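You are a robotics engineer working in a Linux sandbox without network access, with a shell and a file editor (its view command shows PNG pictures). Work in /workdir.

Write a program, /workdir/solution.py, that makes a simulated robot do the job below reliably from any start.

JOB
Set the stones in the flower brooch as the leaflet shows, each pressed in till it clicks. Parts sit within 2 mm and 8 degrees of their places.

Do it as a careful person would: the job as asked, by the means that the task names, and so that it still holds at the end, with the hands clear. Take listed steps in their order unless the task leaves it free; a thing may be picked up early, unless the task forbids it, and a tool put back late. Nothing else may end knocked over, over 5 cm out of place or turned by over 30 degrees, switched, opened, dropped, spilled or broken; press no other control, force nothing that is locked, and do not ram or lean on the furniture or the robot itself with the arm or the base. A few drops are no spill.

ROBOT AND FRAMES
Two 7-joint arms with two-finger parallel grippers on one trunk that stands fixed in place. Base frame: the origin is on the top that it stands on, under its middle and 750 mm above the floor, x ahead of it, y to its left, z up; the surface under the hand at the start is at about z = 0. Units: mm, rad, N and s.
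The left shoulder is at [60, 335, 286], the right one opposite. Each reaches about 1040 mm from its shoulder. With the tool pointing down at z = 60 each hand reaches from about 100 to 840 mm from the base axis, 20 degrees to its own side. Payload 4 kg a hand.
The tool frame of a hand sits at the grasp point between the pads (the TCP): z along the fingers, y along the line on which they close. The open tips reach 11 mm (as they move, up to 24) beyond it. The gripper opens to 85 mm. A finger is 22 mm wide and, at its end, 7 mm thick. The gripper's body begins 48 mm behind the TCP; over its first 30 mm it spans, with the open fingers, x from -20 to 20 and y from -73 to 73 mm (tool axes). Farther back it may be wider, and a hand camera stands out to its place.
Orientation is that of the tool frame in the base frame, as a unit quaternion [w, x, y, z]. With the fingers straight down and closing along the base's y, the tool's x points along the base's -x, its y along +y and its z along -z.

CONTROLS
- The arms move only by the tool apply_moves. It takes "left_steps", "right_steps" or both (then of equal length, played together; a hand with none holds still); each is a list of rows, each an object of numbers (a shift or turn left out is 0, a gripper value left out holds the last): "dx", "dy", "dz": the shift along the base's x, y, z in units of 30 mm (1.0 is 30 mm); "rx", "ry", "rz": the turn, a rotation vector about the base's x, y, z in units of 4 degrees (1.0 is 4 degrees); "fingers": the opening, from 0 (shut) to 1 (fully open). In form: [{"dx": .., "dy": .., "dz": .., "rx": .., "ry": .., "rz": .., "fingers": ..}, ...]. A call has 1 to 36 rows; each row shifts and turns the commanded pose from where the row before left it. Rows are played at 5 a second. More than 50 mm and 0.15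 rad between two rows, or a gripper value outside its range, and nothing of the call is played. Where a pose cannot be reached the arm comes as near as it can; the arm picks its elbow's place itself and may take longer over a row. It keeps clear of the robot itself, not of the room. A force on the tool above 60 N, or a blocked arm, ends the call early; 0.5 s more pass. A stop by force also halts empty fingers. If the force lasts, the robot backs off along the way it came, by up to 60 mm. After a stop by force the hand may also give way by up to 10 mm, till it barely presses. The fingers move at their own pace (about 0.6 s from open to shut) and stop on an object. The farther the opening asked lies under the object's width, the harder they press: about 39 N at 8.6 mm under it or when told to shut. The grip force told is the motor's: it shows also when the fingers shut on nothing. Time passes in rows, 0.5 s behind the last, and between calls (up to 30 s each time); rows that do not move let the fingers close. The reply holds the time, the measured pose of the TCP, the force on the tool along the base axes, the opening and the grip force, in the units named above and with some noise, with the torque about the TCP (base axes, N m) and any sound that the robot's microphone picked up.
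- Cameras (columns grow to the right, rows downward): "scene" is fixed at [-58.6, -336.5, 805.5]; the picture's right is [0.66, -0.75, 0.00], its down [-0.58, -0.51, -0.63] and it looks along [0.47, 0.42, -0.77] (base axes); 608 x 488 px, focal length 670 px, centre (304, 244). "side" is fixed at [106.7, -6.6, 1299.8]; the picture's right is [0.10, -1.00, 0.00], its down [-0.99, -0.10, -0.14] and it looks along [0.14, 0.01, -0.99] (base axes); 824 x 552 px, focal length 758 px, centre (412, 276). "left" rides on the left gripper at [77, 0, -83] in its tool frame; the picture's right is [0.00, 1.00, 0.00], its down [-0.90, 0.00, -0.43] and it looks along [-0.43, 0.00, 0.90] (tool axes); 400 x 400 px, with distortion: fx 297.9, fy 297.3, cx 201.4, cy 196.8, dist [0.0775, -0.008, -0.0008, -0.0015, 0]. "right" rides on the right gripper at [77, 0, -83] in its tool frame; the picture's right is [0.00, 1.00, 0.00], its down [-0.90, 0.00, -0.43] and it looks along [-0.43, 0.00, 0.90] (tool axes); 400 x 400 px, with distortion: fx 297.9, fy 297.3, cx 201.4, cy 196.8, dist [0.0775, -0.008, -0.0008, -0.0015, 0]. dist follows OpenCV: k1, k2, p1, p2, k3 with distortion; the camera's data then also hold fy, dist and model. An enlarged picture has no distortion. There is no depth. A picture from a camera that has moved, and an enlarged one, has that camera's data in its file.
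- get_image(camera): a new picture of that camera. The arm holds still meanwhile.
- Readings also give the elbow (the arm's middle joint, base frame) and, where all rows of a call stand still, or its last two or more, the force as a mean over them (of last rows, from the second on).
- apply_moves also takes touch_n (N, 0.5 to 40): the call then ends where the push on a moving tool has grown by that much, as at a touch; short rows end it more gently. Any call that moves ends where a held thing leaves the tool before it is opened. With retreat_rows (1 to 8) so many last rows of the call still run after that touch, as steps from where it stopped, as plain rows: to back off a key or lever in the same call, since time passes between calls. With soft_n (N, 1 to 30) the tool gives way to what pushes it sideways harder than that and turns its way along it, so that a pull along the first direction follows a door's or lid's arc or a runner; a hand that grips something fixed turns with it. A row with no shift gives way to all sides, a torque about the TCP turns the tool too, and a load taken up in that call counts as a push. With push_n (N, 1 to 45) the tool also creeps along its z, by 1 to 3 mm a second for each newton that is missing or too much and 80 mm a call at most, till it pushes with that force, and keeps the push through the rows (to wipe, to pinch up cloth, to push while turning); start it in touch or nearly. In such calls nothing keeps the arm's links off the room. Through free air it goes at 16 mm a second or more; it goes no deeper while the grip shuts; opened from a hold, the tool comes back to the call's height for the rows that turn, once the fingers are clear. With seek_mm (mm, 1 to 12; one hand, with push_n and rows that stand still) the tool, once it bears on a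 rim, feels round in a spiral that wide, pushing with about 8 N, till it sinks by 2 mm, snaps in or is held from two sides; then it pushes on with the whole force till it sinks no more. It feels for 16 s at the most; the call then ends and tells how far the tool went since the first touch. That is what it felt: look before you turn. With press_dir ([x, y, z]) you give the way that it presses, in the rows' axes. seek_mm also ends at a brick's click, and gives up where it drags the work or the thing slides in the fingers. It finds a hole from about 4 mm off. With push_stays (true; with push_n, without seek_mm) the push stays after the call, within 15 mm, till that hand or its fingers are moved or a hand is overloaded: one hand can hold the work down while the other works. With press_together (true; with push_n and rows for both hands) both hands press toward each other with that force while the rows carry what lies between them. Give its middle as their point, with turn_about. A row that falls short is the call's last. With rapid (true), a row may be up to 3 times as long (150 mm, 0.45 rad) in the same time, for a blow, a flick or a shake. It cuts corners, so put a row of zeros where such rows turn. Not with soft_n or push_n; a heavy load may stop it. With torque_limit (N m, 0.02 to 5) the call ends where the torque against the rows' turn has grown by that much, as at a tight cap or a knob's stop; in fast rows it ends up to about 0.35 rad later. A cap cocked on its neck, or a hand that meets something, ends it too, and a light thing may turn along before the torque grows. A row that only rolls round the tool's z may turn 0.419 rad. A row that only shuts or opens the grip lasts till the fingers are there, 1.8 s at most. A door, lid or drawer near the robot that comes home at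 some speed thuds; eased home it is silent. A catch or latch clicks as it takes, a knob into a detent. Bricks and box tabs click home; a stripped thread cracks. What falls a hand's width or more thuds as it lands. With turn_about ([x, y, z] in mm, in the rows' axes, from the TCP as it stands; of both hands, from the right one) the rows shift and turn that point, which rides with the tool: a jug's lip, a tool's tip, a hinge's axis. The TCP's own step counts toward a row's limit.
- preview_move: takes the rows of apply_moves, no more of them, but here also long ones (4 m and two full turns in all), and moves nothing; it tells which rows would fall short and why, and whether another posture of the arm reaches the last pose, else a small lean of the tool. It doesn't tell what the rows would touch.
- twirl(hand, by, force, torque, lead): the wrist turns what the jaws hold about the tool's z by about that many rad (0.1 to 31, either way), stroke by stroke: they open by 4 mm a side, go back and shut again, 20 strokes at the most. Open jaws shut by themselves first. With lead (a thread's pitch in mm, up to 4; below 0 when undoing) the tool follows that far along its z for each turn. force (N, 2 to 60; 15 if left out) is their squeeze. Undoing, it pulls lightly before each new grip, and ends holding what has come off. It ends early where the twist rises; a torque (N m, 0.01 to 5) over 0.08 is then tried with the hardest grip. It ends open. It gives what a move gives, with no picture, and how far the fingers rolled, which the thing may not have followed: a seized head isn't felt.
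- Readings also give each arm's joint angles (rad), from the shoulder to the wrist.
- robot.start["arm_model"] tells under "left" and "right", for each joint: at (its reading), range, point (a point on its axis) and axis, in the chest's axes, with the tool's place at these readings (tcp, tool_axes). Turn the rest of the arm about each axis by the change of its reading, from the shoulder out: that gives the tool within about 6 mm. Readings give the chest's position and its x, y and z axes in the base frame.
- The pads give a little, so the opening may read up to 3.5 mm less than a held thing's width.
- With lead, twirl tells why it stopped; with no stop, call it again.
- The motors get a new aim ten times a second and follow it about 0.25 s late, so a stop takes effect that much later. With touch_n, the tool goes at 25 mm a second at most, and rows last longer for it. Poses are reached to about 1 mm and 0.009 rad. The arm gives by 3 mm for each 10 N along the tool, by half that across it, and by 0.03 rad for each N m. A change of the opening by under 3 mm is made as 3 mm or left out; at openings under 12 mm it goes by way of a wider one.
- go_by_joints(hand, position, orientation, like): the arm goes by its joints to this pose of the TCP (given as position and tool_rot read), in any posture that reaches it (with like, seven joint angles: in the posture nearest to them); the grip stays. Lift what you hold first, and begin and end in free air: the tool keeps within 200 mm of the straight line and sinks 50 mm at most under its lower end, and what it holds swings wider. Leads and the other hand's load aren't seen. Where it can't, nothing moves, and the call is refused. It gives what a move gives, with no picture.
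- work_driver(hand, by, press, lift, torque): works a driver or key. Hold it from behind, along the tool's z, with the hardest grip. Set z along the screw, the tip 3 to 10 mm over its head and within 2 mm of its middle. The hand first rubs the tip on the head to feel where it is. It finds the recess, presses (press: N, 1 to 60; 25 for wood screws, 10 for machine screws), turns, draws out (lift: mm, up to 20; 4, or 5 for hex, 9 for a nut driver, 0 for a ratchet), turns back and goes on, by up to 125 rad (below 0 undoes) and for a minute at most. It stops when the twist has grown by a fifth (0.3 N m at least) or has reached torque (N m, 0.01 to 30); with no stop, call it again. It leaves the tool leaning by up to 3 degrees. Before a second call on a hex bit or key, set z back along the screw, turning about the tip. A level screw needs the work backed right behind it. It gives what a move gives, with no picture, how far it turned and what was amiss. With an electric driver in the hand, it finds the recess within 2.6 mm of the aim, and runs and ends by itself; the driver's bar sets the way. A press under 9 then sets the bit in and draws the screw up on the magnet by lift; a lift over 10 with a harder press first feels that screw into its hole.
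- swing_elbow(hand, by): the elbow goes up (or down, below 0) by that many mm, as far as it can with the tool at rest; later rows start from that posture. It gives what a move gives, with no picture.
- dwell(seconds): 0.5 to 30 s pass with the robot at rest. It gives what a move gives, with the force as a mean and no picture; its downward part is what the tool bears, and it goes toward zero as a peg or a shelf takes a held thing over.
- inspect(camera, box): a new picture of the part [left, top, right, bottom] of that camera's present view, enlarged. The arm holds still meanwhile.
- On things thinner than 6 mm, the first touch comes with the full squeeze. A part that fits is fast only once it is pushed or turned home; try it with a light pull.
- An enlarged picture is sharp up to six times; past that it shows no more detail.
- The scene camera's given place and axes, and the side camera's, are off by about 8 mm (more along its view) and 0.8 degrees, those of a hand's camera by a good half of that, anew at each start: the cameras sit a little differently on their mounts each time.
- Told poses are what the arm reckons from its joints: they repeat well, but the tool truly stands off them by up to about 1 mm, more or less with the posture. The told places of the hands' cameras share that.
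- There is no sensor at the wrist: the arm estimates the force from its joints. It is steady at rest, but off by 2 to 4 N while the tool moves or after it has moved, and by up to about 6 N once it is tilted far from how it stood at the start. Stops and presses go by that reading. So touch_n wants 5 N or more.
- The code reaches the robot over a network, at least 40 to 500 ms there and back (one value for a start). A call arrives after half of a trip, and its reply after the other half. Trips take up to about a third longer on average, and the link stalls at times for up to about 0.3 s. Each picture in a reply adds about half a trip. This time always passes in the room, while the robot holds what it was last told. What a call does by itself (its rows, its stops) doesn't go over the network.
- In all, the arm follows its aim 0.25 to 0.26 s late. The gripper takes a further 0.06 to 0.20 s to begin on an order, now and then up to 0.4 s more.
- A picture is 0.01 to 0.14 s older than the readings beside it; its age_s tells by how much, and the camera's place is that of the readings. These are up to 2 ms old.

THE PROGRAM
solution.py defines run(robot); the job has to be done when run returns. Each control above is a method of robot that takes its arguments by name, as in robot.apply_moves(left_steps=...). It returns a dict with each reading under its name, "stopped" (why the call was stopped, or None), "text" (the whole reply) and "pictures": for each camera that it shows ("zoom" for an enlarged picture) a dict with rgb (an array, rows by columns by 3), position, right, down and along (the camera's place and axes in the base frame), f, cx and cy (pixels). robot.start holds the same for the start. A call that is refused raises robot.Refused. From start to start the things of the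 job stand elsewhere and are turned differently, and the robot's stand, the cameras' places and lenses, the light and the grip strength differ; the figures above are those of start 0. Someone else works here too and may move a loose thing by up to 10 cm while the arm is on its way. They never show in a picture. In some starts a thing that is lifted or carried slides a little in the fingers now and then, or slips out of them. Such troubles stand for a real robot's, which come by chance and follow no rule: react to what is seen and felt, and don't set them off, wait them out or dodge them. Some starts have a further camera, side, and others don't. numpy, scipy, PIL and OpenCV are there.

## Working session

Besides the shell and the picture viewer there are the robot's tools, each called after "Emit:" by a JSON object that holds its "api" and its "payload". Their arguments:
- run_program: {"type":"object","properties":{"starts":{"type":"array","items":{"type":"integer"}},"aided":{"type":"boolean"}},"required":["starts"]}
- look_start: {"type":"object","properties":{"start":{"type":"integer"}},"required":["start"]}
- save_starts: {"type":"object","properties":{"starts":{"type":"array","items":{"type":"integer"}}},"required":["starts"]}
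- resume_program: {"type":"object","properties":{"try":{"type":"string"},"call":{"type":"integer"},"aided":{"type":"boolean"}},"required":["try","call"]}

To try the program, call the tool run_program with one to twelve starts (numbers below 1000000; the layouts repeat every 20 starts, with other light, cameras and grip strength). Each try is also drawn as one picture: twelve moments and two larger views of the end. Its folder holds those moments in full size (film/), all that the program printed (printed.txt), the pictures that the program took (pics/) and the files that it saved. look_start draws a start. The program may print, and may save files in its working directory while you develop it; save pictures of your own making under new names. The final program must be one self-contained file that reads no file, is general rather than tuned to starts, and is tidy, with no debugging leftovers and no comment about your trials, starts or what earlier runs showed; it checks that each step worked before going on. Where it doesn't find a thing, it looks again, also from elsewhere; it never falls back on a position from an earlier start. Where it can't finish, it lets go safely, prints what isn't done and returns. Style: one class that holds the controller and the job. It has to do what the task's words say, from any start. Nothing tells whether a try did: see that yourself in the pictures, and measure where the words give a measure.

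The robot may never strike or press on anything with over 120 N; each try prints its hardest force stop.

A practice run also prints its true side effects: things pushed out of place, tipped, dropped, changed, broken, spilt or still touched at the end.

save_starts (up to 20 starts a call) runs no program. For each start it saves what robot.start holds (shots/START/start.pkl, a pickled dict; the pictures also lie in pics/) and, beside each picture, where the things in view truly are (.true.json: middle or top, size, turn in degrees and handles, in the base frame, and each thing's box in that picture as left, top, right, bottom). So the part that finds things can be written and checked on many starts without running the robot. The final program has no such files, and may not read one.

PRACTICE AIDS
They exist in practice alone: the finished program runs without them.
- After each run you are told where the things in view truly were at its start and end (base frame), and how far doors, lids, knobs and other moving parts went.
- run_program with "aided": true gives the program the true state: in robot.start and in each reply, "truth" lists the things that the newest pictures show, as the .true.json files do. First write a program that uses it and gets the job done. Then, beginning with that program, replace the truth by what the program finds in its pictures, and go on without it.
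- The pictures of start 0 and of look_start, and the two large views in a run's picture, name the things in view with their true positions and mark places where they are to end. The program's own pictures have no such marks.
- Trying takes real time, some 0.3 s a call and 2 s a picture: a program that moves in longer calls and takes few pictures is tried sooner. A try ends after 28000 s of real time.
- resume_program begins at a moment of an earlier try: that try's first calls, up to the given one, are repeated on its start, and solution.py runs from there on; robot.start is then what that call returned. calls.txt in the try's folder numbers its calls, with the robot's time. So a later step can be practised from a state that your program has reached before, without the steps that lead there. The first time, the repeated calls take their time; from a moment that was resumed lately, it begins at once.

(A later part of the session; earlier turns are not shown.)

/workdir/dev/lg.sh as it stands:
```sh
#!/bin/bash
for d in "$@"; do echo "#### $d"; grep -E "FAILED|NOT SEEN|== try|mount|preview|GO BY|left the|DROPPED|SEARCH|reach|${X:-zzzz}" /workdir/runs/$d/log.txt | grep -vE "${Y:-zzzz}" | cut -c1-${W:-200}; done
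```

View /workdir/runs/014_start19/film.png

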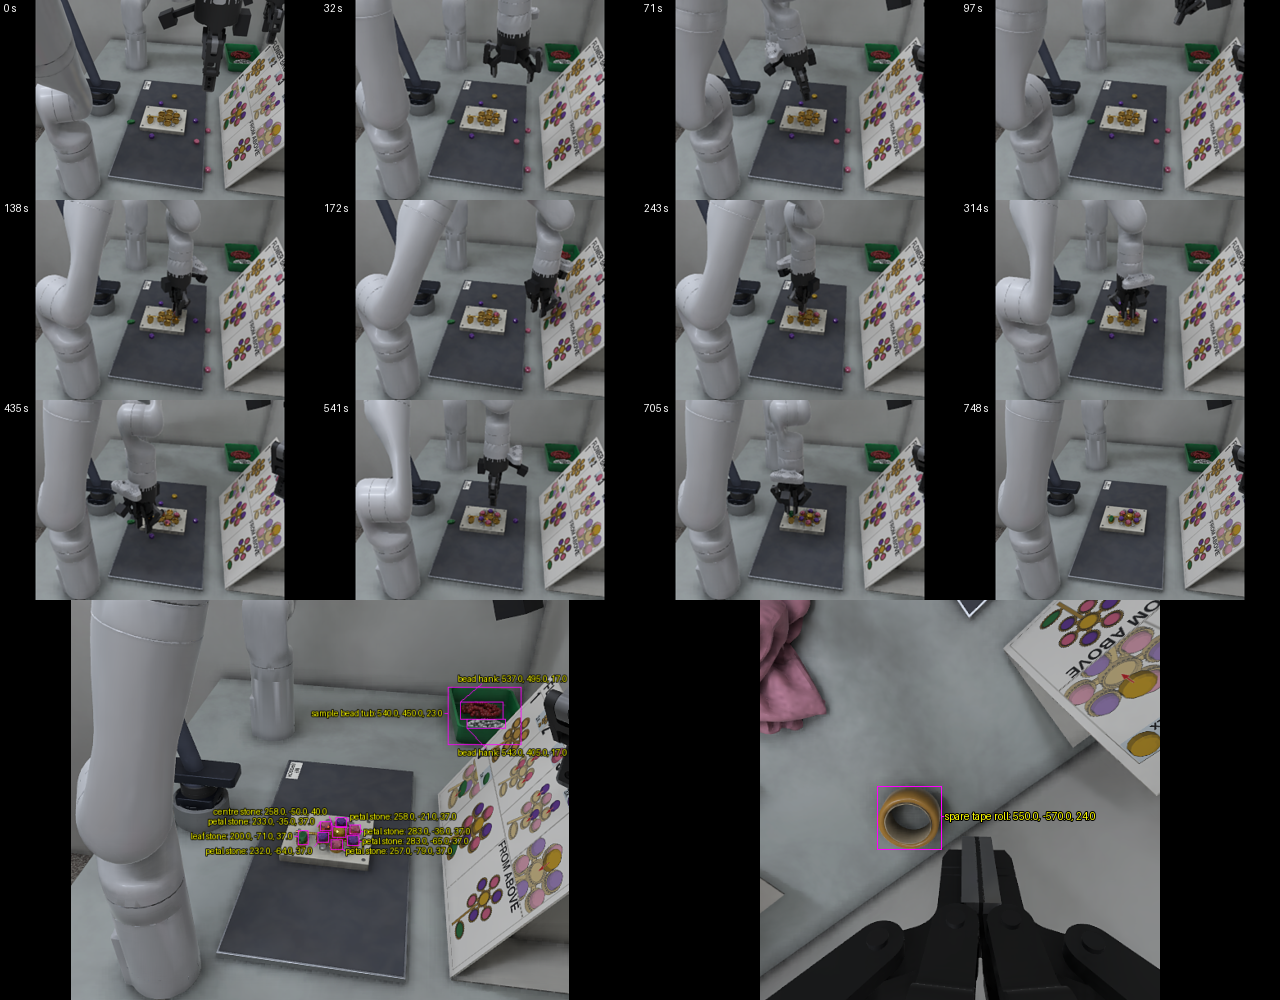

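```bash
cd /workdir && sed -n '/^\[278\] == try/,$p' runs/014_start7/log.txt | cut -c1-230; echo; sed -n '/^\[317\] == try/,$p' runs/014_start14/log.txt | cut -c1-230
```

```text
[278] == try 6 amber True filled t=471
[285] pose green mid [ 140.1 -246.3   18.7] tilt 1 yaw 8 low 12.4 merit 89/0.75 | truth [[141.0, -246.0, 18.0], 8.0, 0] 11.9s
[286]   plan ('left', [140.1, -246.2, 16.5, 188.0, 0.0], 25.7, 'SET', [194.2, -70.9, 37.1, 88.7, 0.0], 0.0) 0.1s
[289]    pre shift [0.01 0.25 0.1 ] green mid [ 140.1 -246.    18.5] tilt 0 yaw 8 low 12.2 merit 101/0.82 | truth [[141.0, -246.0, 18.0], 8.0, 0]
[290]      feel 8.0 left 0.0 off [0.61 0.25 0.63] z 17.1 [0.0, 2.1, -0.1]
[292]   pick [-0.62 -0.02  4.94] 15.5 20.9
[294]    frame True [-0.92 -1.5  -0.21] [ 0.03 -0.05 -1.22] 117
[295]    grip shift [-0.89 -1.49 -1.02] green mid [232.7  -6.9  58.2] tilt 0 yaw -91 low 51.9 merit 71/0.59 | truth [[234.0, -7.0, 59.0], -91.0, 0]
[295]   GRIP CHECK FAILED
[295]   INSERT FAILED 15.5
[297]      feel 6.0 left 4.6 off [ 0.21 -0.04  4.61] z 17.2 [0.1, 0.4, 0.5]
[299] == try 7 green False  t=522
[306] pose green mid [ 169.2 -255.1   18.8] tilt 0 yaw 15 low 12.5 merit 102/0.81 | truth [[170.0, -255.0, 18.0], 15.0, 0] 14.3s
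[307]   plan ('left', [169.2, -255.2, 16.5, 195.0, 0.0], 25.6, 'SET', [194.7, -71.3, 36.9, 88.7, 0.0], 0.0) 0.1s
[310]    pre shift [-0.18 -0.05  0.17] green mid [ 169.  -255.2   18.6] tilt 0 yaw 15 low 12.3 merit 100/0.82 | truth [[170.0, -255.0, 18.0], 15.0, 0]
[311]      feel 8.0 left 0.0 off [ 0.16  0.23 -0.57] z 15.9 [-1.4, 1.4, 0.2]
[313]   pick [-0.23  0.01  3.73] 15.5 21.6
[315]    frame True [-0.76 -1.45 -0.14] [ 0.03 -0.06 -1.24] 125
[316]    grip shift [-0.52 -1.2  -0.88] green mid [234.7  -7.1  60.3] tilt 0 yaw -91 low 54.1 merit 79/0.66 | truth [[235.0, -7.0, 60.0], -91.0, 0]
[318]      feel 8.0 left 0.0 off [ 0.49  0.23 -0.25] z 41.3 [-0.5, -0.2, -0.3]
[319]      feel 6.0 left 5.9 off [0.66 0.06 5.85] z 36.9 [0.1, 1.0, 0.5]
[322]    cup [ 0.5  0.6 -0.1] green mid [195.3 -70.6  38.8] tilt 0 yaw 89 low 32.4 merit 90/0.73 | truth [[196.0, -70.0, 39.0], -91.0, 0] 
[325]      feel 8.0 left 0.0 off [-0.15 -0.19 -0.22] z 47.4 [-0.6, 1.6, 0.2]
[326]      apply_moves ['heard: snap']
[326]      feel 24.0 left 20.4 off [ 0.29 -0.03 20.38] z 43.5 [-0.6, 1.0, 1.4]
[328] == try 7 green True filled t=582

[317] == try 6 amber True filled t=556
[325] pose green mid [196.1 -76.   18.2] tilt 0 yaw 25 low 11.9 merit 82/0.73 | truth [[196.0, -77.0, 18.0], 25.0, 0] 13.9s
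[326]   plan ('left', [196.1, -76.1, 16.3, 25.2, 0.0], 25.6, 'SET', [249.8, 29.5, 37.0, 90.5, 0.0], 0.0) 0.1s
[329]    pre shift [-0.37 -0.06 -0.09] green mid [195.7 -76.1  18.1] tilt 0 yaw 25 low 11.9 merit 91/0.72 | truth [[196.0, -77.0, 18.0], 25.0, 0]
[330]      feel 8.0 left 0.0 off [0.08 0.61 0.01] z 16.3 [0.7, -1.5, 0.3]
[332]   pick [ 0.32 -0.04  4.31] 15.6 18.0
[334]    frame True [ 2.85  0.98 -0.16] [ 0.03 -0.04  0.29] 139
[335]    grip shift [-0.21  0.73  0.51] green mid [287.2  95.8  60.5] tilt 1 yaw 88 low 54.2 merit 5/0.25 | truth [[287.0, 95.0, 60.0], 82.0, 0]
[335]   GRIP CHECK FAILED
[335]   INSERT FAILED 15.6
[337]      feel 6.0 left 4.3 off [0.48 0.33 4.26] z 16.7 [-0.6, -1.7, -0.5]
[339] == try 7 green False  t=611
[346] pose green mid [220.  -88.8  17.8] tilt 0 yaw 21 low 11.5 merit 84/0.75 | truth [[220.0, -90.0, 18.0], 21.0, 0] 11.5s
[347]   plan ('left', [220.0, -88.8, 16.2, 21.2, 0.0], 25.6, 'SET', [250.0, 30.5, 36.8, 90.3, 0.0], 0.0) 0.1s
[350]    pre shift [-0.09  0.18  0.08] green mid [219.9 -88.6  18.3] tilt 0 yaw 21 low 11.9 merit 90/0.76 | truth [[220.0, -90.0, 18.0], 21.0, 0]
[351]      feel 8.0 left 0.0 off [-0.03 -0.51 -0.23] z 16.0 [-0.6, -2.6, -0.5]
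[353]   pick [-0.21 -0.03  4.08] 15.6 18.2
[355]    frame True [ 2.69  1.12 -0.1 ] [ 0.03 -0.03  0.25] 130
[356]    grip shift [-0.1   0.41  0.3 ] green mid [288.4  96.9  60.5] tilt 0 yaw 90 low 54.2 merit 80/0.63 | truth [[289.0, 96.0, 61.0], 90.0, 0]
[358]      feel 8.0 left 0.0 off [-0.12  0.17 -0.07] z 41.8 [0.2, -1.2, -0.2]
[359]      feel 6.0 left 4.7 off [-0.22  0.37  4.63] z 36.0 [-0.9, -1.8, 1.8]
[362]    cup [-0.3  0.2 -0.3] green mid [249.6  30.8  38.5] tilt 0 yaw 90 low 32.2 merit 100/0.74 | truth [[250.0, 30.0, 39.0], 90.0, 0] 
[365]      feel 8.0 left 0.0 off [-0.5   0.01 -0.59] z 47.0 [0.3, -1.7, -1.5]
[366]      feel 24.0 left 21.8 off [ 0.2  -0.49 21.81] z 44.9 [0.0, -1.0, 0.9]
[368]      feel 34.0 left 21.5 off [ 0.5  -0.66 21.51] z 44.6 [-0.7, -2.4, 4.1]
[370]      apply_moves ['heard: snap']
[370]      feel 40.0 left 20.5 off [ 0.27 -0.89 20.51] z 43.6 [0.7, -1.9, 2.5]
[372] == try 7 green True filled t=679
```

```bash
cd /workdir && sed -n '/^\[133\] == try/,/^\[220\]/p' runs/014_start19/log.txt | cut -c1-230; echo; sed -n '/^\[341\] == try/,$p' runs/014_start19/log.txt | cut -c1-230
```

```text
[133] == try 1 pink True filled t=246
[140] pose pink mid [ 392.8 -226.     6. ] tilt 0 yaw 8 low -0.3 merit 91/0.80 | truth [[392.0, -227.0, 6.0], 8.0, 0] 2.2s
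[142]   plan ('left', [396.7, -225.4, 4.2, 8.2, 0.0], 28.0, 'SET', [255.7, -73.5, 37.0, 90.4, 0.0], 0.0) 0.5s
[145]    pre shift [ 0.43 -3.22  0.01] pink mid [ 393.2 -229.2    6.2] tilt 0 yaw 8 low -0.1 merit -53/0.00 | truth [[423.0, -321.0, 6.0], 0.0, 0]
[145]   pick FAILED 28.1 0.0
[145] == try 2 pink False  t=269
[149] EXAMINE FAILED pink [ 393. -226.    6.] 0.25
[149] == try 2 pink False  t=279
[155] pose pink mid [ 423.6 -319.8    6.3] tilt 0 yaw -0 low -0.1 merit 76/0.61 | truth [[423.0, -321.0, 6.0], 0.0, 0] 1.9s
[156]   plan ('right', [420.1, -321.7, 4.3, -330.4, 0.0], 28.0, 'SET', [257.8, -81.0, 37.0, -239.6, 0.0], 0.0) 0.1s
[160]    pre shift [-0.08 -0.39 -0.05] pink mid [ 423.5 -320.2    6.2] tilt 0 yaw -0 low -0.1 merit 107/0.81 | truth [[423.0, -321.0, 6.0], 0.0, 0]
[161]      feel 8.0 left 0.0 off [0.69 0.9  1.16] z 5.5 [0.0, 0.4, -0.8]
[163]   pick [-2.99  0.06  5.45] 17.9 22.0
[165]    frame True [-0.12  0.    0.09] [0.   0.03 0.45] 164
[166]    grip shift [ 1.4  -0.08 -0.51] pink mid [229.7 -10.5  58.2] tilt 1 yaw 90 low 51.8 merit 87/0.72 | truth [[229.0, -11.0, 59.0], 90.0, 0]
[168]      apply_moves ['stopped in row 4 (right hand): the held thing left the tool; the commanded pose is now the measured one']
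[168]      feel 8.0 left 3.5 off [ 0.95 -0.12  3.41] z 46.8 [-0.2, 0.2, 1.9]
[168]   INSERT FAILED 12.9
[170] == try 2 pink False  t=319
[178] pose pink mid [254.4 -80.6  40. ] tilt 24 yaw 8 low 31.2 merit 96/0.76 | truth [[255.0, -81.0, 40.0], 95.0, 24] 2.1s
[179]   plan ('left', [254.7, -81.1, 37.7, 112.1, 0.0], 27.4, 'PUT', [289.4, -154.7, 16.6, 150.0, -20.0], 3.8) 2.4s
[182]    pre shift [-0.2  -0.01  0.07] pink mid [254.2 -80.6  40.1] tilt 24 yaw 8 low 31.3 merit 81/0.68 | truth [[255.0, -81.0, 40.0], 95.0, 24]
[183]      feel 8.0 left 0.0 off [ 0.55  1.23 -0.39] z 37.4 [-0.1, 1.4, 1.2]
[185]   pick [2.9  0.   3.02] 17.2 25.5
[187]      feel 6.0 left 4.5 off [0.4  0.13 4.47] z 17.1 [-0.5, 0.9, 1.4]
[189] == try 2 pink True  t=365
[196] pose pink mid [ 290.8 -154.9   18.7] tilt 0 yaw 15 low 12.4 merit 69/0.62 | truth [[291.0, -155.0, 18.0], 135.0, 0] 2.0s
[197]   plan ('left', [290.8, -154.9, 16.4, 104.9, 0.0], 28.0, 'SET', [254.5, -78.5, 37.2, 90.5, 0.0], 0.0) 0.1s
[200]    pre shift [ 0.02 -0.11  0.01] pink mid [ 290.8 -155.    18.4] tilt 0 yaw 15 low 12.1 merit 75/0.62 | truth [[291.0, -155.0, 18.0], 135.0, 0]
[201]      feel 8.0 left 0.0 off [-0.25  0.6  -0.53] z 15.9 [-1.1, 1.0, 1.2]
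[203]   pick [0.63 0.01 3.77] 17.9 21.8
[205]    frame True [ 0.14 -0.16 -0.01] [ 0.03  0.04 -0.14] 139
[206]    grip shift [-0.55  0.13  0.09] pink mid [252.8  -7.9  60.1] tilt 1 yaw 1 low 53.7 merit 69/0.64 | truth [[253.0, -8.0, 60.0], 121.0, 0]
[208]      feel 8.0 left 0.0 off [-0.39  0.13  0.07] z 41.8 [-1.7, 1.3, 1.0]
[209]      feel 6.0 left 5.6 off [ 0.01 -0.27  5.57] z 36.8 [-1.5, 0.7, 0.6]
[212]    cup [-0.5 -0.1 -0.5] pink mid [253.9 -78.8  38.6] tilt 0 yaw 91 low 32.3 merit 84/0.70 | truth [[255.0, -79.0, 39.0], 121.0, 0] 
[215]      feel 8.0 left 0.0 off [-0.14  0.23 -0.36] z 47.4 [-1.9, 1.1, 1.7]
[216]      feel 24.0 left 21.8 off [ 0.43 -0.54 21.74] z 45.0 [-2.1, 1.5, 3.3]
[218]      apply_moves ['heard: snap']
[218]      feel 34.0 left 20.6 off [ 0.03 -0.4  20.64] z 43.9 [-2.1, 1.0, 2.1]
[220] == try 2 pink True filled t=422

[341] == try 6 amber True filled t=643
[346] EXAMINE FAILED green [135. -75.  19.] 0.0
[346] == try 7 green False  t=655
[351] survey ('left', 0) green[454 -41] green[453 -58] amber[ 457 -225] green[131 -75]
[358] pose green mid [130.3 -75.9  18.5] tilt 0 yaw 21 low 12.2 merit 73/0.66 | truth [[131.0, -76.0, 18.0], -159.0, 0] 11.9s
[359]   plan ('left', [134.0, -74.5, 16.4, 20.8, 0.0], 25.6, 'SET', [199.4, -66.6, 37.2, 89.9, 0.0], 0.0) 0.1s
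[362]    pre shift [0.05 0.18 0.15] green mid [130.3 -75.7  18.5] tilt 0 yaw 21 low 12.2 merit 65/0.61 | truth [[131.0, -76.0, 18.0], -159.0, 0]
[363]      feel 8.0 left 0.0 off [-0.67  0.2  -0.08] z 16.3 [-0.2, 1.7, 1.1]
[365]   pick [3.41 0.05 4.23] 15.6 21.8
[367]    frame True [ 2.87  0.11 -0.09] [ 0.04 -0.08 -0.21] 134
[368]    grip shift [-1.2   0.54  0.29] green mid [237.6  -8.1  60.1] tilt 0 yaw 90 low 53.9 merit 60/0.53 | truth [[238.0, -8.0, 60.0], -90.0, 0]
[370]      feel 8.0 left 0.0 off [-0.29  0.14  0.08] z 42.1 [-2.2, 1.0, -0.3]
[371]      feel 6.0 left 5.4 off [-0.39 -0.32  5.38] z 36.9 [-3.1, 0.5, 1.1]
[374]    cup [ 0.1 -0.2 -0.5] green mid [199.4 -70.5  38.4] tilt 1 yaw 90 low 32.0 merit 94/0.73 | truth [[200.0, -71.0, 39.0], -90.0, 0] 
[377]      feel 8.0 left 0.0 off [ 0.26  0.37 -1.09] z 46.5 [-1.7, 2.0, 1.2]
[378]      feel 24.0 left 21.9 off [ 0.22 -1.36 21.81] z 44.9 [-1.8, 2.7, 2.8]
[380]      feel 34.0 left 21.6 off [-0.14 -0.66 21.61] z 44.7 [-1.4, 2.2, 4.1]
[382]      feel 40.0 left 21.8 off [-0.07 -0.66 21.81] z 44.9 [-1.8, 1.3, 4.0]
[384]      apply_moves ['heard: snap']
[384]      feel 40.0 left 20.6 off [ 0.66 -0.62 20.61] z 43.7 [-1.0, 1.7, 1.8]
[386] == try 7 green True filled t=743
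```

Emit:
{"api": "run_program", "payload": {"starts": [8,15,17,3,11,12,16,6], "aided": true}}

```text
start 8: the program ran to its end; ended at 583 s after 355 calls; force stops 0; side effects: none; picture: runs/015_start8/film.png
truly, at the start (base frame, mm): petal stone middle [386.0, 122.0, 18.0], turned 46.0 degrees; petal stone middle [240.0, -32.0, 18.0], turned 53.0 degrees; petal stone middle [392.0, -197.0, 18.0], turned 133.0 degrees; petal stone middle [385.0, 40.0, 18.0], turned 36.0 degrees; petal stone middle [323.0, -202.0, 18.0], turned -117.0 degrees; petal stone middle [216.0, 122.0, 18.0], turned 27.0 degrees; centre stone middle [422.0, 82.0, 18.0], turned -19.0 degrees; leaf stone middle [108.0, -84.0, 6.0], turned 14.0 degrees; brooch leaflet middle [558.0, -162.0, 133.0], turned -87.0 degrees; brooch frame middle [286.0, -100.0, 33.0], turned -90.0 degrees; brooch work board middle [300.0, -100.0, 17.0], turned -90.0 degrees; bead hank middle [593.0, 355.0, 17.0], turned 4.0 degrees; sample bead tub middle [590.0, 400.0, 23.0], turned -86.0 degrees
truly, at the end (base frame, mm): petal stone middle [307.0, -130.0, 37.0], turned 60.0 degrees; petal stone middle [308.0, -72.0, 37.0], turned 60.0 degrees; petal stone middle [282.0, -86.0, 37.0], turned 150.0 degrees; petal stone middle [282.0, -115.0, 37.0], turned 31.0 degrees; petal stone middle [333.0, -86.0, 37.0], turned -120.0 degrees; petal stone middle [332.0, -115.0, 37.0], turned 29.0 degrees; centre stone middle [307.0, -101.0, 40.0], turned -1.0 degrees; leaf stone middle [249.0, -121.0, 37.0], turned 89.0 degrees; brooch leaflet middle [558.0, -162.0, 133.0], turned -87.0 degrees; bead hank middle [593.0, 355.0, 17.0], turned 4.0 degrees; sample bead tub middle [590.0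, 400.0, 23.0], turned -86.0 degrees
filled 8 tries [0, 0, 4, 0, 0, 0, 0, 0]

start 15: the program ran to its end; ended at 622 s after 373 calls; force stops 0; side effects: none; picture: runs/015_start15/film.png
truly, at the start (base frame, mm): petal stone middle [323.0, 174.0, 18.0], turned -21.0 degrees; petal stone middle [261.0, 134.0, 18.0], turned -82.0 degrees; petal stone middle [394.0, -219.0, 18.0], turned -78.0 degrees; petal stone middle [290.0, -172.0, 18.0], turned -37.0 degrees; petal stone middle [392.0, -29.0, 18.0], turned 28.0 degrees; petal stone middle [407.0, 227.0, 6.0], turned 42.0 degrees; centre stone middle [280.0, 27.0, 18.0], turned 106.0 degrees; leaf stone middle [204.0, -196.0, 18.0], turned 86.0 degrees; brooch leaflet middle [552.0, -99.0, 133.0], turned -89.0 degrees; brooch frame middle [286.0, -50.0, 33.0], turned -90.0 degrees; brooch work board middle [300.0, -50.0, 17.0], turned -90.0 degrees; spare tape roll middle [600.0, -570.0, 24.0], turned 90.0 degrees; bead hank middle [593.0, 405.0, 17.0], turned 4.0 degrees
truly, at the end (base frame, mm): petal stone middle [282.0, -35.0, 37.0], turned 1.0 degrees; petal stone middle [283.0, -64.0, 37.0], turned -91.0 degrees; petal stone middle [333.0, -34.0, 37.0], turned -90.0 degrees; petal stone middle [307.0, -20.0, 37.0], turned -30.0 degrees; petal stone middle [308.0, -78.0, 37.0], turned -30.0 degrees; petal stone middle [333.0, -63.0, 37.0], turned 120.0 degrees; centre stone middle [308.0, -49.0, 40.0], turned 91.0 degrees; leaf stone middle [250.0, -71.0, 37.0], turned 90.0 degrees; bead hank middle [593.0, 405.0, 17.0], turned 4.0 degrees; sample bead tub middle [590.0, 450.0, 23.0], turned -86.0 degrees; bead hank middle [587.0, 495.0, 17.0], turned 4.0 degrees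; brooch leaflet middle [555.0, -99.0, 133.0], turned -90.0 degrees
filled 8 tries [2, 0, 0, 0, 0, 2, 0, 0]

start 17: the program ran to its end; ended at 541 s after 329 calls; force stops 0; side effects: none; picture: runs/015_start17/film.png
truly, at the start (base frame, mm): petal stone middle [353.0, -220.0, 18.0], turned 131.0 degrees; petal stone middle [142.0, 80.0, 18.0], turned -47.0 degrees; petal stone middle [286.0, -246.0, 18.0], turned -70.0 degrees; petal stone middle [295.0, -125.0, 18.0], turned -174.0 degrees; petal stone middle [373.0, 16.0, 18.0], turned -151.0 degrees; petal stone middle [93.0, 2.0, 8.0], turned 163.0 degrees; centre stone middle [353.0, 61.0, 18.0], turned 126.0 degrees; leaf stone middle [153.0, -170.0, 18.0], turned -92.0 degrees; brooch leaflet middle [510.0, -8.0, 133.0], turned -86.0 degrees; spare tape roll middle [550.0, -570.0, 24.0], turned 90.0 degrees; brooch frame middle [236.0, -50.0, 33.0], turned -90.0 degrees; brooch work board middle [250.0, -50.0, 17.0], turned -90.0 degrees; pink t-shirt middle [225.0, -588.0, 26.0], its own corners (two of the hem, then the upper outer ends) [[170.0, -611.0, 6.0], [196.0, -564.0, 2.0], [234.0, -621.0, 1.0], [224.0, -442.0, 7.0]], the middle of its top edge [265.0, -550.0, 2.0], 20% lying open
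truly, at the end (base frame, mm): petal stone middle [257.0, -79.0, 37.0], turned 119.0 degrees; petal stone middle [232.0, -64.0, 37.0], turned -60.0 degrees; petal stone middle [231.0, -35.0, 37.0], turned -60.0 degrees; petal stone middle [256.0, -21.0, 37.0], turned 0.0 degrees; petal stone middle [282.0, -35.0, 37.0], turned -150.0 degrees; petal stone middle [282.0, -64.0, 37.0], turned 90.0 degrees; centre stone middle [257.0, -50.0, 40.0], turned 119.0 degrees; leaf stone middle [199.0, -71.0, 37.0], turned -90.0 degrees; bead hank middle [543.0, 405.0, 17.0], turned 4.0 degrees; sample bead tub middle [540.0, 450.0, 23.0], turned -86.0 degrees; bead hank middle [537.0, 495.0, 17.0], turned 4.0 degrees; spare tape roll middle [550.0, -570.0, 24.0], turned 90.0 degrees
filled 8 tries [0, 0, 0, 0, 1, 0, 0, 0]

start 3: the program ran to its end; ended at 754 s after 436 calls; force stops 0; side effects: none; picture: runs/015_start3/film.png
truly, at the start (base frame, mm): petal stone middle [373.0, 126.0, 18.0], turned 82.0 degrees; petal stone middle [275.0, -289.0, 6.0], turned -102.0 degrees; petal stone middle [337.0, -172.0, 18.0], turned 71.0 degrees; petal stone middle [327.0, -75.0, 18.0], turned 5.0 degrees; petal stone middle [279.0, -127.0, 18.0], turned 142.0 degrees; petal stone middle [318.0, 249.0, 18.0], turned -38.0 degrees; centre stone middle [266.0, 145.0, 18.0], turned 124.0 degrees; leaf stone middle [-9.0, -130.0, 6.0], turned 83.0 degrees; brooch leaflet middle [511.0, 64.0, 133.0], turned -94.0 degrees; brooch frame middle [236.0, 0.0, 33.0], turned -90.0 degrees; brooch work board middle [250.0, 0.0, 17.0], turned -90.0 degrees; bead hank middle [543.0, 455.0, 17.0], turned 4.0 degrees
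truly, at the end (base frame, mm): petal stone middle [233.0, 14.0, 37.0], turned 89.0 degrees; petal stone middle [283.0, -15.0, 37.0], turned -90.0 degrees; petal stone middle [258.0, -30.0, 37.0], turned 83.0 degrees; petal stone middle [258.0, 28.0, 37.0], turned -32.0 degrees; petal stone middle [283.0, 14.0, 37.0], turned 151.0 degrees; petal stone middle [233.0, -15.0, 37.0], turned -60.0 degrees; centre stone middle [258.0, -1.0, 40.0], turned 110.0 degrees; leaf stone middle [200.0, -21.0, 37.0], turned 89.0 degrees; bead hank middle [543.0, 455.0, 17.0], turned 4.0 degrees; spare tape roll middle [550.0, -520.0, 24.0], turned 90.0 degrees; sample bead tub middle [540.0, 500.0, 23.0], turned -86.0 degrees; bead hank middle [537.0, 545.0, 17.0], turned 4.0 degrees
filled 8 tries [0, 0, 0, 0, 0, 0, 0, 4]

start 11: the program ran to its end; ended at 457 s after 301 calls; force stops 0; side effects: none; picture: runs/015_start11/film.png
truly, at the start (base frame, mm): petal stone middle [363.0, 14.0, 18.0], turned 41.0 degrees; petal stone middle [163.0, -27.0, 18.0], turned -178.0 degrees; petal stone middle [288.0, -221.0, 18.0], turned -43.0 degrees; petal stone middle [359.0, -160.0, 18.0], turned -15.0 degrees; petal stone middle [330.0, -35.0, 18.0], turned 25.0 degrees; petal stone middle [146.0, 5.0, 18.0], turned 87.0 degrees; centre stone middle [239.0, 72.0, 18.0], turned -116.0 degrees; leaf stone middle [38.0, -148.0, 6.0], turned -165.0 degrees; brooch leaflet middle [504.0, -46.0, 133.0], turned -88.0 degrees; brooch frame middle [236.0, -100.0, 33.0], turned -90.0 degrees; bead hank middle [543.0, 355.0, 17.0], turned 4.0 degrees; brooch work board middle [250.0, -100.0, 17.0], turned -90.0 degrees; sample bead tub middle [540.0, 400.0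, 23.0], turned -86.0 degrees
truly, at the end (base frame, mm): petal stone middle [258.0, -129.0, 37.0], turned 61.0 degrees; petal stone middle [257.0, -71.0, 37.0], turned -179.0 degrees; petal stone middle [232.0, -85.0, 37.0], turned -59.0 degrees; petal stone middle [233.0, -114.0, 37.0], turned -29.0 degrees; petal stone middle [283.0, -85.0, 37.0], turned 30.0 degrees; petal stone middle [283.0, -114.0, 37.0], turned 91.0 degrees; centre stone middle [258.0, -100.0, 40.0], turned -119.0 degrees; leaf stone middle [200.0, -121.0, 37.0], turned -91.0 degrees; bead hank middle [543.0, 355.0, 17.0], turned 4.0 degrees; sample bead tub middle [540.0, 400.0, 23.0], turned -86.0 degrees
filled 8 tries [0, 0, 0, 0, 0, 0, 0, 0]

start 12: the program ran to its end; ended at 558 s after 300 calls; force stops 0; side effects: none; picture: runs/015_start12/film.png
truly, at the start (base frame, mm): petal stone middle [377.0, -66.0, 18.0], turned -19.0 degrees; petal stone middle [351.0, -286.0, 18.0], turned -39.0 degrees; petal stone middle [379.0, 17.0, 18.0], turned 167.0 degrees; petal stone middle [295.0, 135.0, 18.0], turned -90.0 degrees; petal stone middle [413.0, -188.0, 18.0], turned 17.0 degrees; petal stone middle [260.0, 62.0, 18.0], turned -105.0 degrees; centre stone middle [329.0, 31.0, 18.0], turned 46.0 degrees; leaf stone middle [198.0, -38.0, 18.0], turned 176.0 degrees; brooch leaflet middle [553.0, -165.0, 133.0], turned -89.0 degrees; brooch frame middle [286.0, -50.0, 33.0], turned -90.0 degrees; brooch work board middle [300.0, -50.0, 17.0], turned -90.0 degrees; spare tape roll middle [600.0, -570.0, 24.0], turned 90.0 degrees
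truly, at the end (base frame, mm): petal stone middle [329.0, -33.0, 37.0], turned -29.0 degrees; petal stone middle [330.0, -62.0, 37.0], turned -29.0 degrees; petal stone middle [279.0, -34.0, 37.0], turned -89.0 degrees; petal stone middle [279.0, -63.0, 37.0], turned -89.0 degrees; petal stone middle [305.0, -77.0, 37.0], turned 1.0 degrees; petal stone middle [303.0, -19.0, 37.0], turned -119.0 degrees; centre stone middle [304.0, -48.0, 40.0], turned 61.0 degrees; leaf stone middle [247.0, -71.0, 37.0], turned -89.0 degrees; brooch leaflet middle [553.0, -165.0, 133.0], turned -89.0 degrees; bead hank middle [593.0, 405.0, 17.0], turned 4.0 degrees; sample bead tub middle [590.0, 450.0, 23.0], turned -86.0 degrees; bead hank middle [587.0, 495.0, 17.0], turned 4.0 degrees
filled 8 tries [0, 0, 0, 0, 0, 0, 0, 0]

start 16: the program ran to its end; ended at 508 s after 341 calls; force stops 0; side effects: none; picture: runs/015_start16/film.png
truly, at the start (base frame, mm): petal stone middle [407.0, 118.0, 18.0], turned 95.0 degrees; petal stone middle [420.0, -343.0, 6.0], turned 2.0 degrees; petal stone middle [392.0, 36.0, 18.0], turned -56.0 degrees; petal stone middle [444.0, 6.0, 6.0], turned 31.0 degrees; petal stone middle [318.0, -127.0, 18.0], turned -24.0 degrees; petal stone middle [171.0, 28.0, 18.0], turned -180.0 degrees; centre stone middle [277.0, -147.0, 18.0], turned 140.0 degrees; leaf stone middle [187.0, -211.0, 18.0], turned 128.0 degrees; brooch leaflet middle [577.0, 33.0, 133.0], turned -90.0 degrees; brooch frame middle [286.0, -50.0, 33.0], turned -90.0 degrees; brooch work board middle [300.0, -50.0, 17.0], turned -90.0 degrees; spare tape roll middle [600.0, -570.0, 24.0], turned 90.0 degrees; sample bead tub middle [590.0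, 450.0, 23.0], turned -86.0 degrees
truly, at the end (base frame, mm): petal stone middle [308.0, -78.0, 37.0], turned 91.0 degrees; petal stone middle [332.0, -63.0, 37.0], turned 30.0 degrees; petal stone middle [282.0, -35.0, 37.0], turned -59.0 degrees; petal stone middle [282.0, -64.0, 37.0], turned 61.0 degrees; petal stone middle [332.0, -34.0, 37.0], turned -89.0 degrees; petal stone middle [307.0, -20.0, 37.0], turned -179.0 degrees; centre stone middle [307.0, -49.0, 40.0], turned 151.0 degrees; leaf stone middle [249.0, -71.0, 37.0], turned 91.0 degrees; bead hank middle [593.0, 405.0, 17.0], turned 4.0 degrees; sample bead tub middle [590.0, 450.0, 23.0], turned -86.0 degrees; bead hank middle [587.0, 495.0, 17.0], turned 4.0 degrees
filled 8 tries [0, 0, 0, 0, 2, 0, 0, 0]

start 6: the program ran to its end; ended at 847 s after 532 calls; force stops 0; side effects: none; picture: runs/015_start6/film.png
truly, at the start (base frame, mm): petal stone middle [304.0, 150.0, 18.0], turned 99.0 degrees; petal stone middle [181.0, -159.0, 18.0], turned -90.0 degrees; petal stone middle [443.0, -16.0, 6.0], turned 173.0 degrees; petal stone middle [326.0, -20.0, 18.0], turned 87.0 degrees; petal stone middle [320.0, -154.0, 18.0], turned -17.0 degrees; petal stone middle [334.0, 289.0, 18.0], turned 68.0 degrees; centre stone middle [411.0, 273.0, 18.0], turned -108.0 degrees; leaf stone middle [246.0, -98.0, 18.0], turned 125.0 degrees; brooch leaflet middle [565.0, 50.0, 133.0], turned -90.0 degrees; brooch frame middle [286.0, 50.0, 33.0], turned -90.0 degrees; brooch work board middle [300.0, 50.0, 17.0], turned -90.0 degrees; bead hank middle [593.0, 505.0, 17.0], turned 4.0 degrees; sample bead tub middle [590.0, 550.0, 23.0], turned -86.0 degrees
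truly, at the end (base frame, mm): petal stone middle [333.0, 66.0, 37.0], turned 91.0 degrees; petal stone middle [308.0, 80.0, 37.0], turned -29.0 degrees; petal stone middle [283.0, 65.0, 37.0], turned 149.0 degrees; petal stone middle [283.0, 36.0, 37.0], turned 91.0 degrees; petal stone middle [308.0, 22.0, 37.0], turned -30.0 degrees; petal stone middle [333.0, 37.0, 37.0], turned 90.0 degrees; centre stone middle [308.0, 51.0, 40.0], turned -90.0 degrees; leaf stone middle [250.0, 29.0, 37.0], turned 90.0 degrees; spare tape roll middle [600.0, -470.0, 24.0], turned 90.0 degrees; bead hank middle [593.0, 505.0, 17.0], turned 4.0 degrees; pink t-shirt middle [275.0, -488.0, 26.0], its own corners (two of the hem, then the upper outer ends) [[220.0, -511.0, 6.0], [246.0, -464.0, 2.0], [284.0, -521.0, 1.0], [274.0, -342.0, 7.0]], the middle of its top edge [315.0, -450.0, 2.0], 20% lying open
filled 8 tries [0, 2, 0, 3, 0, 3, 0, 0]
```

```bash
cd /workdir && ./dev/lg.sh 015_start8 015_start15 015_start3 015_start6 015_start16 015_start17 | grep -v "GO BY"
```

```text
#### 015_start8
[26] mount right 6 0.25 [-0.12  0.22  0.28] [-6.1  4.2  0.7] [ 288.99 -100.9     1.68] 0.17
[52] mount left 6 0.24 [ 0.19  0.27 -0.04] [  0.5   2.5 -11. ] [291.56 -99.73  -0.12] 0.07
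[86] == try 0 pink True filled t=127
[118] == try 1 pink True filled t=180
[126] EXAMINE FAILED pink [387. 123.  19.] 0.0
[126] == try 2 pink False  t=190
[129] EXAMINE FAILED pink [387. 122.  19.] 0.5
[129] == try 2 pink False  t=195
[149]      apply_moves ['stopped in row 6 (left hand): the held thing left the tool; the commanded pose is now the measured one']
[149] MOVE FAILED left [307.1 -58.1  58.   89.8   0. ] at [320.2   8.5  49.1  90.4  -0.2] [0.918, 0.581, 0.042, 1.937, -0.038, 0.63, 0.712]
[149] TRAVEL FAILED left [307.1 -58.1  58.   89.8   0. ] from [320.2   8.5  49.1  90.4  -0.2]
[149]   INSERT FAILED 12.7
[151] == try 2 pink False  t=229
[155] EXAMINE FAILED pink [320.   8.  19.] -1.0
[155] == try 2 pink False  t=233
[183] == try 2 pink True filled t=274
[212] == try 3 purple True filled t=321
[241] == try 4 purple True filled t=365
[273] == try 5 purple True filled t=422
[303] == try 6 amber True filled t=471
[321] == try 7 green True  t=512
[354] == try 7 green True filled t=579
#### 015_start15
[26] mount right 6 0.17 [ 0.32 -0.17 -0.07] [ 0.9 -2.2  2.8] [290.25 -50.71  -0.01] 0.03
[52] mount left 6 0.15 [-0.01  0.   -0.15] [ 2.  -3.  -2.8] [291.34 -49.56  -0.07] 0.07
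[69]   pick FAILED 27.8 0.0
[69] == try 0 pink False  t=101
[92]    cup [-0.6 -0.3 -0.1] pink mid [329.6 -36.2  38.7] tilt 1 yaw 120 low 32.3 merit 34/0.28 | truth [[330.0, -36.0, 39.0], -90.0, 0] NOT SEEN IN SETTING
[92] == try 0 pink False  t=132
[105] == try 0 pink True filled t=151
[135] == try 1 pink True filled t=200
[165] == try 2 pink True filled t=247
[195] == try 3 purple True filled t=296
[225] == try 4 purple True filled t=345
[237]   pick FAILED 27.8 0.1
[237] == try 5 purple False  t=365
[241] EXAMINE FAILED purple [408. 226.   6.] 0.25
[241] == try 5 purple False  t=370
[259] == try 5 purple True  t=408
[260]      apply_moves ['right hand out of reach, approached as far as the arm can: row 17 (row 17: joint 6, 7 at its end (1 is at the shoulder); short by 31.0 mm and 0.122 rad)']
[260] MOVE FAILED right [ 470. -380.  390.  -40.    0.] at [ 403.7 -188.3  268.9  -96.4  -13.7] [-0.201, 1.014, -1.861, 1.581, -2.166, -2.047, 3.06]
[260] TRAVEL FAILED right [ 470. -380.  390.  -40.    0.] from [ 403.7 -188.3  268.9  -96.4  -13.7]
[262]      apply_moves ['right hand out of reach, approached as far as the arm can: row 3 (row 3: joint 6, 7 at its end (1 is at the shoulder); short by 37.0 mm and 0.035 rad)']
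[262] MOVE FAILED right [ 470.  -380.   390.   -96.4    0. ] at [ 403.6 -190.6  270.4  -96.4  -13.7] [-0.206, 1.012, -1.862, 1.581, -2.169, -2.051, 3.063]
[262] TRAVEL FAILED right [ 470.  -380.   390.   -96.4    0. ] from [ 403.6 -190.6  270.4  -96.4  -13.7]
[281] == try 5 purple True  t=459
[281] TRAVEL FAILED right [ 470. -380.  390.  -40.    0.] from [304.3 128.4  60.8 -29.8  52.1]
[282] TRAVEL FAILED right [ 470.  -380.   390.   -29.8    0. ] from [359.3  97.  110.  -29.8  52.1]
[312] == try 5 purple True filled t=512
[341] == try 6 amber True filled t=554
[372] == try 7 green True filled t=617
#### 015_start3
[25] mount right 6 0.11 [-0.36  0.09 -0.07] [ 1.4 -6.4 -2. ] [239.3    0.67   0.26] -0.0
[51] mount left 6 0.38 [ 0.69  0.22 -0.03] [-3.2 -0.4 -5.7] [239.94  -0.63   0.05] 0.29
[85] == try 0 pink True filled t=121
[114] == try 1 pink True filled t=165
[144] == try 2 pink True filled t=212
[173] == try 3 purple True filled t=254
[202] == try 4 purple True filled t=296
[232] == try 5 purple True filled t=349
[262] == try 6 amber True filled t=398
[278]   pick FAILED 19.9 0.1
[278] == try 7 green False  t=436
[282] EXAMINE FAILED green [  -9. -131.    6.] 0.25
[282] == try 7 green False  t=441
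[305] == try 7 green True  t=492
[324]      apply_moves ['stopped in row 4 (left hand): the held thing left the tool; the commanded pose is now the measured one']
[324]   INSERT FAILED 9.2
[326] == try 7 green False  t=530
[344] == try 7 green True  t=570
[362] == try 7 green True  t=611
[382]   INSERT FAILED 19.5
[384] == try 7 green False  t=654
[402] == try 7 green True  t=690
[435] == try 7 green True filled t=750
#### 015_start6
[26] mount right 6 0.23 [ 0.14  0.25 -0.08] [-5.1  1.8 -4.8] [290.93  50.08   0.  ] -0.0
[52] mount left 6 0.19 [ 0.2  -0.6   0.18] [ 1.6  5.5 -6.7] [289.25  50.75   0.1 ] -0.07
[86] == try 0 pink True filled t=116
[101]      apply_moves ['stopped in row 17 (left hand): the held thing left the tool; the commanded pose is now the measured one']
[101] MOVE FAILED left [270.3 101.2  58.  119.9   0. ] at [278.8  77.6  63.9  90.3   0.4] [0.942, 0.424, 0.12, 2.194, -0.103, 0.522, 0.82]
[101] TRAVEL FAILED left [270.3 101.2  58.  119.9   0. ] from [278.8  77.6  63.9  90.3   0.4]
[101]   INSERT FAILED 12.9
[103] == try 1 pink False  t=143
[121] == try 1 pink True  t=173
[140] == try 1 pink True  t=209
[144] EXAMINE FAILED pink [299. 157.  19.] -1.0
[144] == try 1 pink False  t=213
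[174] == try 1 pink True  t=272
[192] == try 1 pink True  t=306
[221] == try 1 pink True filled t=347
[250] == try 2 pink True filled t=388
[265]      apply_moves ['stopped in row 9 (right hand): the held thing left the tool; the commanded pose is now the measured one']
[265] MOVE FAILED right [ 306.1  113.3   58.  -269.     0. ] at [ 343.5 -162.    94.4 -137.     0.2] [-0.04, 0.459, -0.744, 2.143, 0.471, 0.7, -0.269]
[265] TRAVEL FAILED right [ 306.1  113.3   58.  -269.     0. ] from [ 343.5 -162.    94.4 -137.     0.2]
[265]   INSERT FAILED 13.3
[267] == try 3 purple False  t=413
[271] EXAMINE FAILED purple [ 346. -159.   19.] -1.0
[271] == try 3 purple False  t=417
[288]   pick FAILED 27.6 0.0
[288] == try 3 purple False  t=443
[320] == try 3 purple True filled t=495
[349] == try 4 purple True filled t=534
[364]      apply_moves ['stopped in row 12 (left hand): the held thing left the tool; the commanded pose is now the measured one']
[364] MOVE FAILED left [269.4  73.3  58.  150.7   0. ] at [269.1  74.3  57.8 150.6  -0.3] [0.805, 0.447, -0.105, 2.189, 0.099, 0.517, -0.473]
[364] TRAVEL FAILED left [269.4  73.3  58.  150.7   0. ] from [269.1  74.3  57.8 150.6  -0.3]
[364]   INSERT FAILED 12.9
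[366] == try 5 purple False  t=559
[373] EXAMINE FAILED purple [266.  76.  35.] -1.0
[373] == try 5 purple False  t=566
[378] EXAMINE FAILED purple [ 343. -121.   18.] 0.25
[378] == try 5 purple False  t=579
[404] == try 5 purple True  t=634
[422] == try 5 purple True  t=664
[440] == try 5 purple True  t=698
[471] == try 5 purple True filled t=746
[502] == try 6 amber True filled t=793
[531] == try 7 green True filled t=843
#### 015_start16
[26] mount right 6 0.15 [ 0.11 -0.16 -0.17] [ 1.2 -3.6 -7.6] [289.8  -48.96   0.74] -0.01
[52] mount left 6 0.29 [-0.22  0.12 -0.52] [-4.2 -2.   7.3] [290.62 -50.84  -0.19] 0.07
[87] == try 0 pink True filled t=119
[117] == try 1 pink True filled t=165
[146] == try 2 pink True filled t=205
[176] == try 3 purple True filled t=251
[191]      apply_moves ['stopped in row 10 (right hand): the held thing left the tool; the commanded pose is now the measured one']
[191] MOVE FAILED right [ 252.4  -79.8   58.  -149.6    0. ] at [347.9 -28.8  58.3 -47.    0. ] [0.834, 0.56, 0.044, 1.93, -0.038, 0.646, 1.552]
[191] TRAVEL FAILED right [ 252.4  -79.8   58.  -149.6    0. ] from [347.9 -28.8  58.3 -47.    0. ]
[191]   INSERT FAILED 12.8
[193] == try 4 purple False  t=275
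[200] EXAMINE FAILED purple [345. -26.  35.] -1.0
[200] == try 4 purple False  t=281
[217] == try 4 purple True  t=311
[247] == try 4 purple True filled t=355
[277] == try 5 purple True filled t=399
[307] == try 6 amber True filled t=443
[340] == try 7 green True filled t=504
#### 015_start17
[25] mount right 6 0.21 [-0.14 -0.01  0.37] [-3.9  0.3 -4.1] [241.02 -49.47   0.28] -0.16
[51] mount left 6 0.24 [0.64 0.17 0.14] [-0.6 -2.2  2.7] [239.19 -48.38   0.56] 0.06
[85] == try 0 pink True filled t=126
[116] == try 1 pink True filled t=177
[146] == try 2 pink True filled t=224
[176] == try 3 purple True filled t=278
[189]   pick FAILED 27.6 0.0
[189] == try 4 purple False  t=299
[218] == try 4 purple True filled t=342
[236] == try 5 purple True  t=382
[265] == try 5 purple True filled t=427
[295] == try 6 amber True filled t=474
[328] == try 7 green True filled t=536
```

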